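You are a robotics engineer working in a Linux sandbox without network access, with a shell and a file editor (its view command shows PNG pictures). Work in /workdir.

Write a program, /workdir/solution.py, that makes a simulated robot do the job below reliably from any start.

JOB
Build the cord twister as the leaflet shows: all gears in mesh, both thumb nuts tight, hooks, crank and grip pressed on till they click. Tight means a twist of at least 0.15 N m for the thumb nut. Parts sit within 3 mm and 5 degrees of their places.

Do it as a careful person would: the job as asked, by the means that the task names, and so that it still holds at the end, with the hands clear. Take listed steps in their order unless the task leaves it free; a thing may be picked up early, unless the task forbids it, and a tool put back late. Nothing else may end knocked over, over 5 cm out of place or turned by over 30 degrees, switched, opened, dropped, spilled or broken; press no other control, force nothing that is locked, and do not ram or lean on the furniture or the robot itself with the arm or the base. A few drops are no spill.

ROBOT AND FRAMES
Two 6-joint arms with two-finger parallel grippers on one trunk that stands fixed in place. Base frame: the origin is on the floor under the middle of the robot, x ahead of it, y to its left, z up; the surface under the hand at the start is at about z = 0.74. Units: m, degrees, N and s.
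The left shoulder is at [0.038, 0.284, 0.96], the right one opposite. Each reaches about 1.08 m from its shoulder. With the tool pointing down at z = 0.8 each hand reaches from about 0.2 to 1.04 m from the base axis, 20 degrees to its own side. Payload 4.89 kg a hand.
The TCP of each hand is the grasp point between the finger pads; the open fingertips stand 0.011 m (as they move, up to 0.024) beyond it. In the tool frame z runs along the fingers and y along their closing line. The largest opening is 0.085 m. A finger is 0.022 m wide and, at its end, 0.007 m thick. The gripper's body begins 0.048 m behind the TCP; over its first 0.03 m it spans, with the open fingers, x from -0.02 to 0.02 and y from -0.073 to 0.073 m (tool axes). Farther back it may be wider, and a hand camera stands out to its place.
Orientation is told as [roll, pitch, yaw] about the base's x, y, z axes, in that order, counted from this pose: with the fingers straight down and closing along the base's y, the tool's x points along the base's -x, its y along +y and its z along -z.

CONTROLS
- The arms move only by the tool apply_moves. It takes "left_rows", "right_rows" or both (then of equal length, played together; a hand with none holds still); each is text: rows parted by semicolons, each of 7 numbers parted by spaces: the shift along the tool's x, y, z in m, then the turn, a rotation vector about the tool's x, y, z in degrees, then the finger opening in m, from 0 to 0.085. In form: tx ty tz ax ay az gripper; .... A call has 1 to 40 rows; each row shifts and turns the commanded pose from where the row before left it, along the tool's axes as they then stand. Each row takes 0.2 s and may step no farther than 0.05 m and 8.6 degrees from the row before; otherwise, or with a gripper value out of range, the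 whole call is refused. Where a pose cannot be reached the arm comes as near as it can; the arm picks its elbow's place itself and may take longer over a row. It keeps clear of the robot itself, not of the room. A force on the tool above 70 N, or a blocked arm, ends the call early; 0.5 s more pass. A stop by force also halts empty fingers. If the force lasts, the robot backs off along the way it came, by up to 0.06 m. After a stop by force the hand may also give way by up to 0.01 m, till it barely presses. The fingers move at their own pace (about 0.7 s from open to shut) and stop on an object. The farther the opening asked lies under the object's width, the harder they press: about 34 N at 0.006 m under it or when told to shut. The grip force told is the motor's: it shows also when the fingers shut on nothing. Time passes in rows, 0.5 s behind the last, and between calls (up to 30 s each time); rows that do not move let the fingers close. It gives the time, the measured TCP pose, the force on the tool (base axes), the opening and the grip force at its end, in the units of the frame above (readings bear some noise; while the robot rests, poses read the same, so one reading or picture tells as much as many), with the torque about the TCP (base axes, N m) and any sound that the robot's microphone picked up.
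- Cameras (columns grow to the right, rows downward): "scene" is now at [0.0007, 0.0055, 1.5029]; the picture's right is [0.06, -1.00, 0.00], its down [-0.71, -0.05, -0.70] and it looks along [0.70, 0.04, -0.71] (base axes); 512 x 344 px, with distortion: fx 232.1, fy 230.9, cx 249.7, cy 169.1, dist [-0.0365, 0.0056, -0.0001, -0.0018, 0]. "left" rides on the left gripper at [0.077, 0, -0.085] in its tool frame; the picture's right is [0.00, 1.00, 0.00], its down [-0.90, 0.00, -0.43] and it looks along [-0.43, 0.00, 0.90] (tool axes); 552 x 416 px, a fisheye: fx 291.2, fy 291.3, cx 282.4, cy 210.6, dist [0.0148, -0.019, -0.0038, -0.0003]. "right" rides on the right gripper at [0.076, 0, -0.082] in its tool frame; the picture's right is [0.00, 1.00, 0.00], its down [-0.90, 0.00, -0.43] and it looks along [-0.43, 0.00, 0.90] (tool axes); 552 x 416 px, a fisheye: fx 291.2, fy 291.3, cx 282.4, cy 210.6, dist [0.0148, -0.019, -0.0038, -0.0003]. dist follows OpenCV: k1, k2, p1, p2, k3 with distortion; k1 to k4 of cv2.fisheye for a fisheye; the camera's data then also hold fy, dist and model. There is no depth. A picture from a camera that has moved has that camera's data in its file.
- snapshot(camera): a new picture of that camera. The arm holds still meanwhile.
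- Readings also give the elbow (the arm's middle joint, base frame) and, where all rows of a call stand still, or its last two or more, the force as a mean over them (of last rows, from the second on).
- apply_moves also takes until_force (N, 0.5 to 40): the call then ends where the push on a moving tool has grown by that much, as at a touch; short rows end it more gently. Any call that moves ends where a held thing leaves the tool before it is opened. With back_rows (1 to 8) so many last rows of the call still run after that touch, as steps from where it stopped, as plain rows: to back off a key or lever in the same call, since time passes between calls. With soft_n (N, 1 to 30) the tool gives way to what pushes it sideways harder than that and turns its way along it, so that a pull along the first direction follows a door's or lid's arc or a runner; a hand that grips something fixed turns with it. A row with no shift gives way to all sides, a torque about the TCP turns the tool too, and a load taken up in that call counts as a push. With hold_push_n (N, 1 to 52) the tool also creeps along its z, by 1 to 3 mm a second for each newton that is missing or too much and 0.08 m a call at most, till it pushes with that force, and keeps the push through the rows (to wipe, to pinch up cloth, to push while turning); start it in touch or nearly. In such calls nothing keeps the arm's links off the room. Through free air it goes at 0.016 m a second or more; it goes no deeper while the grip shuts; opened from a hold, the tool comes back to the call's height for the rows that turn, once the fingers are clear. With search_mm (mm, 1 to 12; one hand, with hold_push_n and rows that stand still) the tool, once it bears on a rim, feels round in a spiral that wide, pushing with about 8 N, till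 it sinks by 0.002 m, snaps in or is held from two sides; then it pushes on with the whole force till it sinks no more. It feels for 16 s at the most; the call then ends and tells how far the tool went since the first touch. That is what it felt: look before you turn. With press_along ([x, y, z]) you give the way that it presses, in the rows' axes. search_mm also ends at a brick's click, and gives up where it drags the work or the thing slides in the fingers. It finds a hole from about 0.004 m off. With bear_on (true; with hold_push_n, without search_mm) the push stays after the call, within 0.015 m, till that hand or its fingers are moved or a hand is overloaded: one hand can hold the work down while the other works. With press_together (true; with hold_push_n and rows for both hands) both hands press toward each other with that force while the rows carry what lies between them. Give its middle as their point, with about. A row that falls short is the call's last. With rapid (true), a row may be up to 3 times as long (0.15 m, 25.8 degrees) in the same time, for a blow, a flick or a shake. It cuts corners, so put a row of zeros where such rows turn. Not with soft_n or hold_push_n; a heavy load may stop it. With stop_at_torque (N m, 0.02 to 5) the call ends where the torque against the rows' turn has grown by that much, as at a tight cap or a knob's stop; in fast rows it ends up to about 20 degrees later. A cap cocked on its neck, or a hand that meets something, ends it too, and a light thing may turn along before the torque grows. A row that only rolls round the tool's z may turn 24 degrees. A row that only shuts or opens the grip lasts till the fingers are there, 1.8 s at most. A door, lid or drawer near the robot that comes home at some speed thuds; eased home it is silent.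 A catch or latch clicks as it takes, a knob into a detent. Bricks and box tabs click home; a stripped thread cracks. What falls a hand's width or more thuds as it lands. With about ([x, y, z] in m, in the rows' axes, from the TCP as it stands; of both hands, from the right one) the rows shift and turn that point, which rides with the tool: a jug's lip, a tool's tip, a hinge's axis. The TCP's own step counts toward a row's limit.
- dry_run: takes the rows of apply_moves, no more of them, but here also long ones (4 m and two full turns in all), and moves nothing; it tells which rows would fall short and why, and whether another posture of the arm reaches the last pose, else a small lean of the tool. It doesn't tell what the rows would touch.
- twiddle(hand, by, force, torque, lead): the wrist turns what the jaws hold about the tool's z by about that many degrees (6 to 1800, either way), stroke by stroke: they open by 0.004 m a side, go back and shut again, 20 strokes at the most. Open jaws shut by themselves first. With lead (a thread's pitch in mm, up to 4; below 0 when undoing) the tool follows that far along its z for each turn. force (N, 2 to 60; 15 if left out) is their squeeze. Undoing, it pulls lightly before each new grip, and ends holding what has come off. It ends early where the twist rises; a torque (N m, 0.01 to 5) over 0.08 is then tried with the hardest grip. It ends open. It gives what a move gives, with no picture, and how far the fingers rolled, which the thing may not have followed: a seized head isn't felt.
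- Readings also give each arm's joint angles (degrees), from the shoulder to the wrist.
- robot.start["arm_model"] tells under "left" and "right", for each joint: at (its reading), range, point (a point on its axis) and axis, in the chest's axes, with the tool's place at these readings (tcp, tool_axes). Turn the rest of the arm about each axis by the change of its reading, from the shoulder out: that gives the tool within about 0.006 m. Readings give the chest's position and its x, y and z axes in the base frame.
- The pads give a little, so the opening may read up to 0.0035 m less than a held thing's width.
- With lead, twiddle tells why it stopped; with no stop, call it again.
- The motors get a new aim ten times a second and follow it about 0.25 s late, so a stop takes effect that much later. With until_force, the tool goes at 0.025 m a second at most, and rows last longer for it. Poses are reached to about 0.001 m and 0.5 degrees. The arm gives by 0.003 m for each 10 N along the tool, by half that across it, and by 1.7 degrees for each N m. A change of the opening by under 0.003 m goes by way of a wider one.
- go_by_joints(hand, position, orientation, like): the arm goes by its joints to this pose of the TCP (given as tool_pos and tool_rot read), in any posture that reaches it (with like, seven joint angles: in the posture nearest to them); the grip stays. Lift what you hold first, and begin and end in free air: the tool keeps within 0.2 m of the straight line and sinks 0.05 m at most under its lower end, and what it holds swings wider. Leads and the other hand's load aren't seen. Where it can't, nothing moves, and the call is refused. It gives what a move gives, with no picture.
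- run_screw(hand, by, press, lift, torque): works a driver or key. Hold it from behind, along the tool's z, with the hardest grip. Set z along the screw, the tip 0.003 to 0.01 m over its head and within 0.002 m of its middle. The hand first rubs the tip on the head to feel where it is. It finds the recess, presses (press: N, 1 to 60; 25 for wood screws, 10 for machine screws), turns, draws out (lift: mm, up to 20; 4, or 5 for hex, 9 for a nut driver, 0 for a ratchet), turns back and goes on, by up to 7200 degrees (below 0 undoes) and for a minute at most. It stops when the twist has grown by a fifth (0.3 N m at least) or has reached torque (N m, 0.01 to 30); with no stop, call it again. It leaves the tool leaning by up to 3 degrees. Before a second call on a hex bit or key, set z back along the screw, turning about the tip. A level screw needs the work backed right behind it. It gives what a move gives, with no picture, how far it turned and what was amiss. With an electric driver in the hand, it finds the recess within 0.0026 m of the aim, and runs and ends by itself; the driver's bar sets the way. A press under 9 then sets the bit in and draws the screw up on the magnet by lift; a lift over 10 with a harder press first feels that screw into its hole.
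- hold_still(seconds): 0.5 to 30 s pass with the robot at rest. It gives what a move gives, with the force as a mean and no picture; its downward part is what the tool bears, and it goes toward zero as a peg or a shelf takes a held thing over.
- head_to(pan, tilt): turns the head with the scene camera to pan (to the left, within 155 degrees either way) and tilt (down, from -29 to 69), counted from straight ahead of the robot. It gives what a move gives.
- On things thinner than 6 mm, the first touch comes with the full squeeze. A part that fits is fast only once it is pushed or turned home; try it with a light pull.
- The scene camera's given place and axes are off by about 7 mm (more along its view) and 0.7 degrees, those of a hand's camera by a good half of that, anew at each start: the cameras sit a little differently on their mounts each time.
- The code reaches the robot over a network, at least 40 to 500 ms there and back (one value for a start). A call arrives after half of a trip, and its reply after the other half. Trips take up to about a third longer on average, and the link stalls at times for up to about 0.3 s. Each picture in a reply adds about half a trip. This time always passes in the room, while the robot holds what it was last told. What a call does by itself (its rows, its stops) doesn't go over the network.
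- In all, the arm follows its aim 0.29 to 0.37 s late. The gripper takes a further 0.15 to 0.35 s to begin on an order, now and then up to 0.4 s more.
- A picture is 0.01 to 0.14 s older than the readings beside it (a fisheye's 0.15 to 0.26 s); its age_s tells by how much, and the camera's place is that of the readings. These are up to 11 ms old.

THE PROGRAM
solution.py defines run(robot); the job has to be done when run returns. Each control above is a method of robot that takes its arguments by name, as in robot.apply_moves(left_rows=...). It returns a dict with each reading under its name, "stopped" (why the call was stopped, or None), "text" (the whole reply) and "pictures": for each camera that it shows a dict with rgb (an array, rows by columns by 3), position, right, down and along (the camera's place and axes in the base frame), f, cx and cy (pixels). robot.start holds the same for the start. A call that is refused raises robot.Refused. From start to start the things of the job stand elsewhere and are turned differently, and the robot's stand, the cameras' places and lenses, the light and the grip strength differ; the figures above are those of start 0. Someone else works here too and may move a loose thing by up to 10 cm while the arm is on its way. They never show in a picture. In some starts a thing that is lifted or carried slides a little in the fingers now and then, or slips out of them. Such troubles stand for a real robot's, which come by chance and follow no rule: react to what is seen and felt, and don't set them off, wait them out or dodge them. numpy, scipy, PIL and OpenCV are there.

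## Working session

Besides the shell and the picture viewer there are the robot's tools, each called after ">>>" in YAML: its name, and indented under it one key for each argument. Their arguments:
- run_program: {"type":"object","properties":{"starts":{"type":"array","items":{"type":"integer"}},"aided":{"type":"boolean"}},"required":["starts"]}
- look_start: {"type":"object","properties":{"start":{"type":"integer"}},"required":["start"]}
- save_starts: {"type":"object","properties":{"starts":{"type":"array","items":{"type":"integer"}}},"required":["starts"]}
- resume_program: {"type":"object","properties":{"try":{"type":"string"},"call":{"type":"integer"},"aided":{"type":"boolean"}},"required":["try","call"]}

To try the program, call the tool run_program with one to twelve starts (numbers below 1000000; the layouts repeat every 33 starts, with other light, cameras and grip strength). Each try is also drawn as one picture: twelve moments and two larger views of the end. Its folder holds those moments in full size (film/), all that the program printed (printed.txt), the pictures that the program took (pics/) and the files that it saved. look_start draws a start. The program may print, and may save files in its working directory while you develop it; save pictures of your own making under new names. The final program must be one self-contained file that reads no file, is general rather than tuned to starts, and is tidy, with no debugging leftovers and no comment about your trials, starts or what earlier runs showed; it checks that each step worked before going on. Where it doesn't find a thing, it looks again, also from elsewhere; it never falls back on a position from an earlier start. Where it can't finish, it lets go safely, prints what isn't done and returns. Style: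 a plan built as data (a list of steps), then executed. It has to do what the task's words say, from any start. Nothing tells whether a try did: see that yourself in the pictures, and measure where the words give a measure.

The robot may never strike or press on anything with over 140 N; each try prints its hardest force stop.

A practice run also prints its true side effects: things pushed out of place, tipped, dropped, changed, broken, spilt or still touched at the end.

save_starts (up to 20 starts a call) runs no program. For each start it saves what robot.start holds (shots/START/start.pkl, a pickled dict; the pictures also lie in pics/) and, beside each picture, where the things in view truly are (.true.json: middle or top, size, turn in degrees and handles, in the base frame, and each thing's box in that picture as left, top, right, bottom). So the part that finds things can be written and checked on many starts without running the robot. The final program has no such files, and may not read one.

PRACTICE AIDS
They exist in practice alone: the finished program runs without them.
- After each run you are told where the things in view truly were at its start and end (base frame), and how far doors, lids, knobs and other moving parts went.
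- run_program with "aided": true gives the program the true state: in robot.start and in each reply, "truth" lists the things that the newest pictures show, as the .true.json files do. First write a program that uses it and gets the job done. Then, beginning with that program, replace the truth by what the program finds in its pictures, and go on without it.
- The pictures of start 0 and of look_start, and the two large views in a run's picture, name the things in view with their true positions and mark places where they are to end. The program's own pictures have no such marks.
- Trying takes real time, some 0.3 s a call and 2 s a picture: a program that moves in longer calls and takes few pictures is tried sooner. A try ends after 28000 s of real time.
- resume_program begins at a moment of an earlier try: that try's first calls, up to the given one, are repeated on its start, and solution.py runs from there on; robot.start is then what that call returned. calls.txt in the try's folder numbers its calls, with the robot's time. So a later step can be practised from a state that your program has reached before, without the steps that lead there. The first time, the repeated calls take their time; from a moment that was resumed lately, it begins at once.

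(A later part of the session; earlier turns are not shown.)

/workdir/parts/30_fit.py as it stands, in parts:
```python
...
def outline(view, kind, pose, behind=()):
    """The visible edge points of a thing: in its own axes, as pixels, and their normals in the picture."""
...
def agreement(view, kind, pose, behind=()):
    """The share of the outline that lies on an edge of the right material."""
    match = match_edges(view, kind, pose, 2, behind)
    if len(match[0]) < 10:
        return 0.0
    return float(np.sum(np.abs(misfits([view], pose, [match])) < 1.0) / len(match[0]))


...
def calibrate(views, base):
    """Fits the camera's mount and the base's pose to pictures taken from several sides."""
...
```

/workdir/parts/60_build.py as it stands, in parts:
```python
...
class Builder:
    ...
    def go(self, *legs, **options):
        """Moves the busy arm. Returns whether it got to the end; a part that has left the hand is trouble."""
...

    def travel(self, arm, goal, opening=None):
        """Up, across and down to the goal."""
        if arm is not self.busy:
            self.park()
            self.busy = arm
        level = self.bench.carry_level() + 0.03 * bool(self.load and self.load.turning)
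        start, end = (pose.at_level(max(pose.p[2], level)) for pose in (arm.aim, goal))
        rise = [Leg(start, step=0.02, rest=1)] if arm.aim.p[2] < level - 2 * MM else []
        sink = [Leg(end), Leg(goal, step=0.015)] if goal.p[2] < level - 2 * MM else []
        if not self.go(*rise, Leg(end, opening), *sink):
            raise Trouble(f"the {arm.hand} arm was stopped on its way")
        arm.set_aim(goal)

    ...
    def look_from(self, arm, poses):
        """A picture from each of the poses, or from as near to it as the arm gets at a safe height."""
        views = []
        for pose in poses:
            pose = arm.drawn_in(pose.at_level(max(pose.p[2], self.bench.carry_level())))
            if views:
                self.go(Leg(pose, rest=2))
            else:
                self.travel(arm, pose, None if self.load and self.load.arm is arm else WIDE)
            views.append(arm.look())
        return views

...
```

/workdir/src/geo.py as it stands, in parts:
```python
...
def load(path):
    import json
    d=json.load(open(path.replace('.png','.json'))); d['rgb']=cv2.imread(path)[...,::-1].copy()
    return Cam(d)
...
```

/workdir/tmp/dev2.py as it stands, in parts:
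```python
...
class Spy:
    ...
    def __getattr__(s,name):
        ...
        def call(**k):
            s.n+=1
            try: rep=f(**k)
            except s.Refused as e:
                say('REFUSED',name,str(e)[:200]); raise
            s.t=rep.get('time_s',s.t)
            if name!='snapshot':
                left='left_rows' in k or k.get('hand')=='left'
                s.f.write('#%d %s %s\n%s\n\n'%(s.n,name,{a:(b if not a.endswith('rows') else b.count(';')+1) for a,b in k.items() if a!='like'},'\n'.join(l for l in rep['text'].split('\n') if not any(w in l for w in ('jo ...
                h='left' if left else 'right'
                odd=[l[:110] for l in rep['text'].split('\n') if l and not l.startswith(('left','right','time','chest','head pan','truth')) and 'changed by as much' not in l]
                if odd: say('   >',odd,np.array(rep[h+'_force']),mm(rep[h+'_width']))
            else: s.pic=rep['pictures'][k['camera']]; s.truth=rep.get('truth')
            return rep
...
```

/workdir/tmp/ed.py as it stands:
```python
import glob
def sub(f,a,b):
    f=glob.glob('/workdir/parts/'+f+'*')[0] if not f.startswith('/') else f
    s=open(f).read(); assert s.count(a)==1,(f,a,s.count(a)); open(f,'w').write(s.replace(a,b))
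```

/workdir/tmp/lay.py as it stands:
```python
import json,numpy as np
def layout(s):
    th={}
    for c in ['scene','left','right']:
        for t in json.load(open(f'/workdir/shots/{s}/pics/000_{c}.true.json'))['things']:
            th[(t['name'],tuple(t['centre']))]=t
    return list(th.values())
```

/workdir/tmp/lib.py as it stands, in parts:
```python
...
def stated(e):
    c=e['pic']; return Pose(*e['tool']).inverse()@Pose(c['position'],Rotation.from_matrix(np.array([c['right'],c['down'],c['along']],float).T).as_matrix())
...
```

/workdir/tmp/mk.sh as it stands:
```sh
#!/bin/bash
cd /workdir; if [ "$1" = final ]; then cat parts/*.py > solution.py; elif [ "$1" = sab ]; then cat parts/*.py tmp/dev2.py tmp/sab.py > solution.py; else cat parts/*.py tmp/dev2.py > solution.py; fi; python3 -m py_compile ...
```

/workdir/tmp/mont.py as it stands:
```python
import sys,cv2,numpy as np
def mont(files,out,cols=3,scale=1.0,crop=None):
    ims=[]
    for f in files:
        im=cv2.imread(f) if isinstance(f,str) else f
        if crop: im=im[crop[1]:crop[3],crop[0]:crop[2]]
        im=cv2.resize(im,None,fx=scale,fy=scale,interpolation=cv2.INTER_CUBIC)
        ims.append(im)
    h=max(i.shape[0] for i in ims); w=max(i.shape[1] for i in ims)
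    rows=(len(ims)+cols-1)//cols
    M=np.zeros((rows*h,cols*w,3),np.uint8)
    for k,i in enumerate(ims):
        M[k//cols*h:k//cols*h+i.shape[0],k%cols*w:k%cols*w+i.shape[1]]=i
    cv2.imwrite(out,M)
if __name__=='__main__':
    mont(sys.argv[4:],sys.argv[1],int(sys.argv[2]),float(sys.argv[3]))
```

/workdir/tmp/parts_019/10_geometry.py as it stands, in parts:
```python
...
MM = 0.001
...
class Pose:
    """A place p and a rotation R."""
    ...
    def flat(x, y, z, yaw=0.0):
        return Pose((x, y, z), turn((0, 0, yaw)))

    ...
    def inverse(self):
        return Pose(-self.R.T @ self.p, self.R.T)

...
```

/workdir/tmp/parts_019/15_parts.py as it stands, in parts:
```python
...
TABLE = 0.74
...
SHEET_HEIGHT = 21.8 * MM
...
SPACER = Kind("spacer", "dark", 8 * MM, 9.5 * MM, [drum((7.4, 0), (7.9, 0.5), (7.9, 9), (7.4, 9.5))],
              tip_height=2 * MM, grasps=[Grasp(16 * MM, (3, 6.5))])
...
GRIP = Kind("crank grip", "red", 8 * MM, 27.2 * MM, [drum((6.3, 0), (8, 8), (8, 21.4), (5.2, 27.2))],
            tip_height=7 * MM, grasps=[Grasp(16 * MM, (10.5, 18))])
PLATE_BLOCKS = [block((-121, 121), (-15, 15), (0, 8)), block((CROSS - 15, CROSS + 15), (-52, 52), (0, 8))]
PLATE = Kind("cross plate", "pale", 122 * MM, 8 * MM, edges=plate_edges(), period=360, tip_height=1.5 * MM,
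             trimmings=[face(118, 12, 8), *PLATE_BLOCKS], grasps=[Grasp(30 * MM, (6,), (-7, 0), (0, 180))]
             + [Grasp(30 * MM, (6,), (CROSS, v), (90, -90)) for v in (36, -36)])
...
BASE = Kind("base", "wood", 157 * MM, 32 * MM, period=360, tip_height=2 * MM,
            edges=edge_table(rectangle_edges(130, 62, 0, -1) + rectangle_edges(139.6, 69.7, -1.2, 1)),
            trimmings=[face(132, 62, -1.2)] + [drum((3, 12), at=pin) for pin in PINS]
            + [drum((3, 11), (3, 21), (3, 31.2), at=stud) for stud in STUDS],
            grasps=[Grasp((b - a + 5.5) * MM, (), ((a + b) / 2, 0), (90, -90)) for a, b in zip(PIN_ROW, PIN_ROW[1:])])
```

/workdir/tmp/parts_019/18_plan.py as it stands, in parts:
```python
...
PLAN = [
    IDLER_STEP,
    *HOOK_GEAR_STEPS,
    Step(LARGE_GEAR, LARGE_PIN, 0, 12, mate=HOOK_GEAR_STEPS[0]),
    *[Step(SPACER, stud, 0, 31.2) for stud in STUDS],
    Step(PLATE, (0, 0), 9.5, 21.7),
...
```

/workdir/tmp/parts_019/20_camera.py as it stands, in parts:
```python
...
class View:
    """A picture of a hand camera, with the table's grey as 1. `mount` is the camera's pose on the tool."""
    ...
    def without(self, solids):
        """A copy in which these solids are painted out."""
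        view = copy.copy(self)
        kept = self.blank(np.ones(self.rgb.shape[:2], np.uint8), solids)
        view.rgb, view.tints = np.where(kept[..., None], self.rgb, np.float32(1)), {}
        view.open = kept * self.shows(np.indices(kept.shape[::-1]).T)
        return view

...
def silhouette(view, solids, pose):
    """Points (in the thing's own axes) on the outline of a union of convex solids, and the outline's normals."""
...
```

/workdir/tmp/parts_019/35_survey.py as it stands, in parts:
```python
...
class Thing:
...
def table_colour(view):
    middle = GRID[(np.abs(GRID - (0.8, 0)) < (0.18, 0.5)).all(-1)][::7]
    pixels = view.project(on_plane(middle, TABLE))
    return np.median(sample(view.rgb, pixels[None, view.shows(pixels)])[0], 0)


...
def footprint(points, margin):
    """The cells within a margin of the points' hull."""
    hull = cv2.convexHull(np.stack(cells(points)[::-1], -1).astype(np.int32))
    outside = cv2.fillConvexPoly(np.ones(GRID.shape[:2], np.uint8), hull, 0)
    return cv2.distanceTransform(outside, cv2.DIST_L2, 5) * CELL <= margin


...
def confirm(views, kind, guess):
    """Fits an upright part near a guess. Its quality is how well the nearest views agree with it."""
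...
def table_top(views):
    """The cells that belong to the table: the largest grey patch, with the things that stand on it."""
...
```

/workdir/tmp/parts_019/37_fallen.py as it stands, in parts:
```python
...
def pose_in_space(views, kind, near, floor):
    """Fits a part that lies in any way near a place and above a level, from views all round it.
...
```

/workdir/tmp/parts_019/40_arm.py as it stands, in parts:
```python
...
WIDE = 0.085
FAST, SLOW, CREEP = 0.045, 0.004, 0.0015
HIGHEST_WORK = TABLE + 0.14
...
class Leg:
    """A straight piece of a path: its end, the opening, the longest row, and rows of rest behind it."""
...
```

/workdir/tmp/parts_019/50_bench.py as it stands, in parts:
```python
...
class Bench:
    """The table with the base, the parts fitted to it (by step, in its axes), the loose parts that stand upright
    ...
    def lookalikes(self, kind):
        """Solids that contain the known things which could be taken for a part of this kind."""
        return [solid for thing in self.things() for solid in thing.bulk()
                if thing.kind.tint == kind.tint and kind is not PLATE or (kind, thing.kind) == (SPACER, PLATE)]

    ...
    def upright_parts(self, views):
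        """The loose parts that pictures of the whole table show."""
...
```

View /workdir/tmp/m.png

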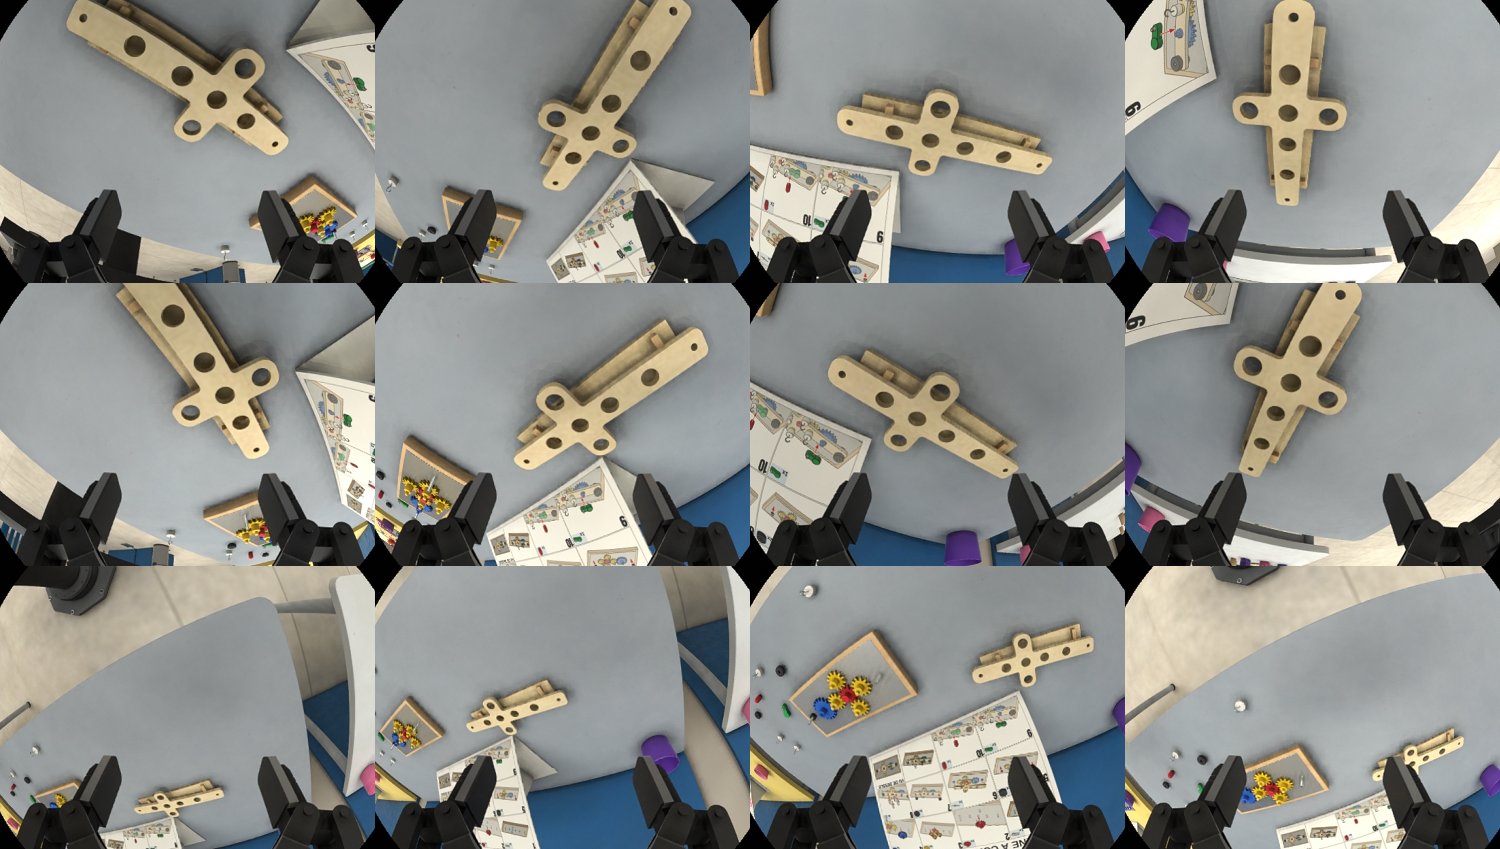

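```bash
cd /workdir/tmp; cat lib.py | cut -c1-200 | head -30; cat > rp.py <<'E'
import glob,json,sys
exec(''.join(open(f).read() for f in sorted(glob.glob('/workdir/parts/*.py'))))
np.set_printoptions(precision=1,suppress=True,linewidth=200)
class Rep:
    def __init__(s,run):
        s.d='/workdir/runs/'+run+'/pics/'; s.mount={}; s.grey={}
        R=Rotation.from_matrix(np.array([[0,1,0],[-.9,0,-.43],[-.43,0,.9]],float).T).as_matrix()
        s.stated=Pose((.0765,0,-.0835),R)
        for h in ('left','right'):
            s.mount[h]=s.stated; s.grey[h]=1.0; s.grey[h]=table_colour(s.view('000_'+h))
    def view(s,n,width=.085):
        h=n.split('_')[1]; p=json.load(open(s.d+n+'.json')); p['rgb']=cv2.imread(s.d+n+'.png')[...,::-1]
        cam=Pose(p['position'],Rotation.from_matrix(np.array([p['right'],p['down'],p['along']],float).T).as_matrix())
        return View(p,s.grey[h],cam@s.stated.inverse(),s.mount[h],width)
    def names(s,a,b): return [f.split('/')[-1][:-4] for f in sorted(glob.glob(s.d+'*.png')) if a<=int(f.split('/')[-1].split('_')[0])<=b]
    def views(s,a,b): return [s.view(n) for n in s.names(a,b)]
    def cal(s,base,*ranges):
        for a,b in ranges:
            h=s.names(a,b)[0].split('_')[1]; s.mount[h],base,q=calibrate(s.views(a,b),base); print('cal',h,q)
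E
cat > ph.py <<'E'
from rp import *
r=Rep('019_start20'); r.cal(Pose.flat(.863,-.111,TABLE+SHEET_HEIGHT,92),(30,40),(46,56))
b=Bench([]); b.base=Thing(BASE,Pose.flat(.853,-.12,TABLE+SHEET_HEIGHT,93)); b.fitted={s:Pose(np.array([*s.spot,s.level])*MM) for s in PLAN[:7]}
for (a,z),(c,d) in (((378,395),(399,405)),((454,472),(477,483)),((593,619),(625,631))):
    every=r.views(a,z); print(r.names(a,z),r.names(c,d)); b.table=table_top(every)
    parts=b.upright_parts(every); print([(p.kind.name,(p.pose.p*1000).astype(int).tolist()) for p in parts if p.kind in (PLATE,SPACER)])
    b.loose=[p for p in parts if p.kind is not SPACER]
    for p in parts:
        if p.kind is SPACER:
            print('confirm',confirm(every,SPACER,p.pose)[1])
            vs=[v.without(b.lookalikes(SPACER)) for v in r.views(c,d)]
            pose,q=pose_in_space(vs,SPACER,p.pose,TABLE); print(pose.p*1000,pose.tilt,q,[(len(outline(v,SPACER,pose)[0]),len(silhouette(v,SPACER.solids,pose)[0]),round(agreement(v,SPACER,pose),2)) for v in vs])
E
OMP_NUM_THREADS=1 python3 ph.py
```

```text
import glob,pickle,sys
src=''.join(open(f).read() for f in sorted(glob.glob('/workdir/parts/*.py')))
exec(compile(src,'parts','exec'))
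sys.path.insert(0,'/workdir/tmp')
def load8(s):
    d=pickle.load(open(f'/workdir/runs/008_start{s}/log.pkl','rb')); return d['log'],d['truth']
def stated(e):
    c=e['pic']; return Pose(*e['tool']).inverse()@Pose(c['position'],Rotation.from_matrix(np.array([c['right'],c['down'],c['along']],float).T).as_matrix())
def mkview(e,mount=None,grey=None):
    return View(e['pic'],e.get('grey',np.full(3,130.)) if grey is None else grey,Pose(*e['tool']),mount or (Pose(*e['mount']) if 'mount' in e else stated(e)),e['width'])
def sheet(ims,out,cols=3,scale=1.0):
    ims=[cv2.resize(i,None,fx=scale,fy=scale,interpolation=cv2.INTER_CUBIC) if scale!=1 else i for i in ims]
    h=max(i.shape[0] for i in ims); w=max(i.shape[1] for i in ims)
    rows=(len(ims)+cols-1)//cols; o=np.zeros((rows*h,cols*w,3),np.uint8)
    for k,i in enumerate(ims):
        if i.ndim==2: i=np.dstack([i]*3)
        o[k//cols*h:k//cols*h+i.shape[0],k%cols*w:k%cols*w+i.shape[1]]=i
    cv2.imwrite(out,o[...,::-1])
cal left 0.9861751152073732
cal right 0.9916247906197655
['378_right', '380_right', '382_right', '384_right', '389_left', '391_left', '393_left', '395_left'] ['399_left', '401_left', '403_left', '405_left']
[('cross plate', [923, 250, 756]), ('spacer', [896, 229, 740])]
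confirm 0.6538461538461539
[895.7 241.6 749.8] 0.0 0.25280448717948717 [(18, 66, 0.72), (36, 67, 0.11), (26, 65, 0.12), (16, 63, 0.06)]
['454_left', '456_left', '458_left', '460_left', '466_right', '468_right', '470_right', '472_right'] ['477_left', '479_left', '481_left', '483_left']
[('cross plate', [926, 249, 756]), ('spacer', [897, 233, 740])]
confirm 0.5800865800865801
[887.7 244.8 750. ] 65.49345185050629 0.26598582576843444 [(42, 65, 0.36), (39, 60, 0.36), (23, 58, 0.35), (20, 62, 0.0)]
['593_left', '595_left', '597_left', '599_left', '602_left', '604_left', '606_left', '608_left', '613_right', '615_right', '617_right', '619_right'] ['625_left', '627_left', '629_left', '631_left']
[('cross plate', [931, 248, 756])]
```

```bash
cd /workdir/tmp; python3 - <<'E'
from ed import sub
sub('50','''                free &= ~footprint(pose(PLATE_BLOCKS[0]), 4 * MM)
''','''                for solid in PLATE_BLOCKS:
                    free &= ~footprint(pose(solid), 4 * MM)
''')
E
cat > ph2.py <<'E'
from rp import *
r=Rep('019_start20'); r.cal(Pose.flat(.863,-.111,TABLE+SHEET_HEIGHT,92),(30,40),(46,56))
b=Bench([]); b.base=Thing(BASE,Pose.flat(.853,-.12,TABLE+SHEET_HEIGHT,93)); b.fitted={s:Pose(np.array([*s.spot,s.level])*MM) for s in PLAN[:6]}
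for a,z in ((6,26),(247,265),(378,395),(454,472)):
    every=r.views(a,z); b.table=table_top(every)
    print(a,[(p.kind.name,(p.pose.p*1000).astype(int).tolist()) for p in b.upright_parts(every) if p.kind in (GRIP,SPACER)])
pose,q=pose_in_space(r.views(420,426),GRIP,Pose((.72,-.39,TABLE)),TABLE); print(pose.p*1000,pose.tilt,q)
import pickle
best=[]
for f in glob.glob('/workdir/shots/*/pics/000_*.true.json'):
    t=json.load(open(f)); t=t if isinstance(t,list) else t.get('things',t)
    pl=[x for x in t if x['name']=='cross plate']
    if not pl: continue
    key=[k for k in pl[0] if 'turn' in k or 'yaw' in k][0]
    P=Pose.flat(*pl[0]['centre'],pl[0][key])
    for x in t:
        if x['name'] not in('cross plate','twister base'):
            u,v,_=P.inverse()(x['centre'])*1000
            best.append((round(math.hypot(max(abs(u-25)-15,0),max(abs(v)-52,0))),x['name']))
print(sorted(best)[:4])
E
OMP_NUM_THREADS=1 python3 ph2.py; python3 mont.py m.png 3 0.9 ../runs/019_start20/pics/{013_right,247_right,253_right,380_right,382_right,384_right}.png
```

```text
cal left 0.9861751152073732
cal right 0.9916247906197655
6 [('spacer', [641, -494, 740]), ('crank grip', [885, -339, 740])]
247 [('spacer', [642, -494, 740])]
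378 [('crank grip', [728, -390, 740])]
454 [('crank grip', [728, -390, 740])]
[ 729.1 -390.3  739.9] 0.0 0.9707627118644068
[(72, 'idler gear'), (72, 'idler gear'), (72, 'idler gear'), (75, 'large gear')]
```

View /workdir/tmp/m.png

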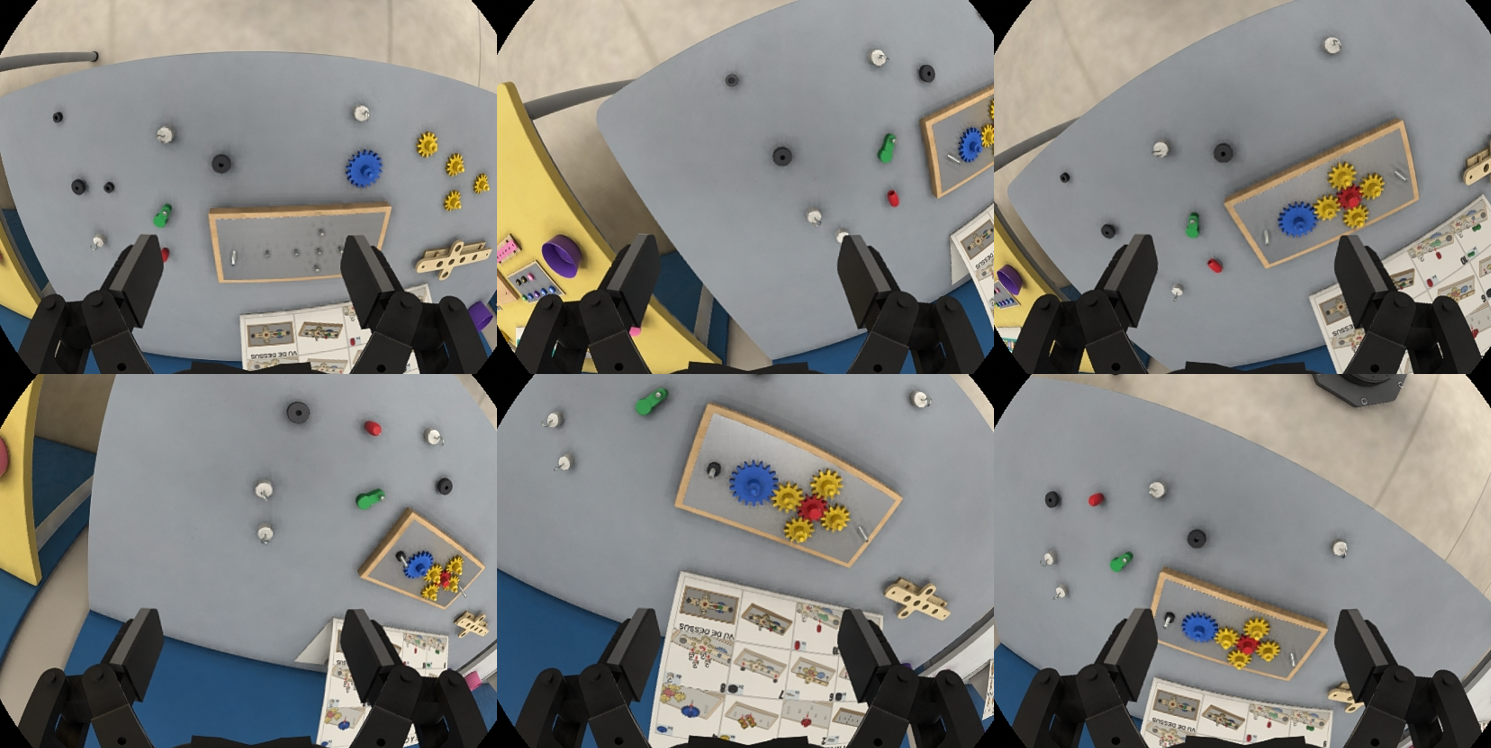

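```bash
cd /workdir/tmp; python3 - <<'E'
from ed import sub
sub('40','FAST, SLOW, CREEP = 0.045, 0.004, 0.0015','FAST, CARRY, SLOW, CREEP = 0.045, 0.012, 0.004, 0.0015')
sub('60','''    def travel(self, arm, goal, opening=None):
''','''    def pace(self):
        """The longest row across the table. Parts are carried without haste: one that falls at speed rolls far."""
        return CARRY if self.load and self.load.arm is self.busy else FAST

    def travel(self, arm, goal, opening=None):
''')
sub('60','''        if not self.go(*rise, Leg(end, opening), *sink):''','''        if not self.go(*rise, Leg(end, opening, self.pace()), *sink):''')
sub('60','''                self.go(Leg(pose, rest=2))''','''                self.go(Leg(pose, step=self.pace(), rest=2))''')
sub('dev2.py'.join(['/workdir/tmp/','']),"and 'changed by as much' not in l]","and 'changed by as much' not in l and 'stops so far' not in l]")
E
cd ..; tmp/mk.sh; cd tmp; export OMP_NUM_THREADS=1; (EV="[mover(NUT),slipper(SPACER,0)]" timeout 500 python3 mock.py 5 > m0.txt 2>&1 &) ; timeout 500 python3 mock.py 12 > m1.txt 2>&1; sleep 20; tail -n 4 m0.txt m1.txt | cut -c1-200
```

```text
1927 solution.py
==> m0.txt <==
thumb nut: the thumb nut is not where it was
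The cord twister is built.
== 5: on 17 picks 21 shots 107 calls 444 sim 1269 base moved [0. 0.] cpu 85 ['call 46: hands near [0.592 0.273 0.841] [0.55 0.5  1.  ]']

==> m1.txt <==
The cord twister is built.
== 12: on 17 picks 21 shots 95 calls 417 sim 1225 base moved [-0.12  0.01] cpu 69 []
```

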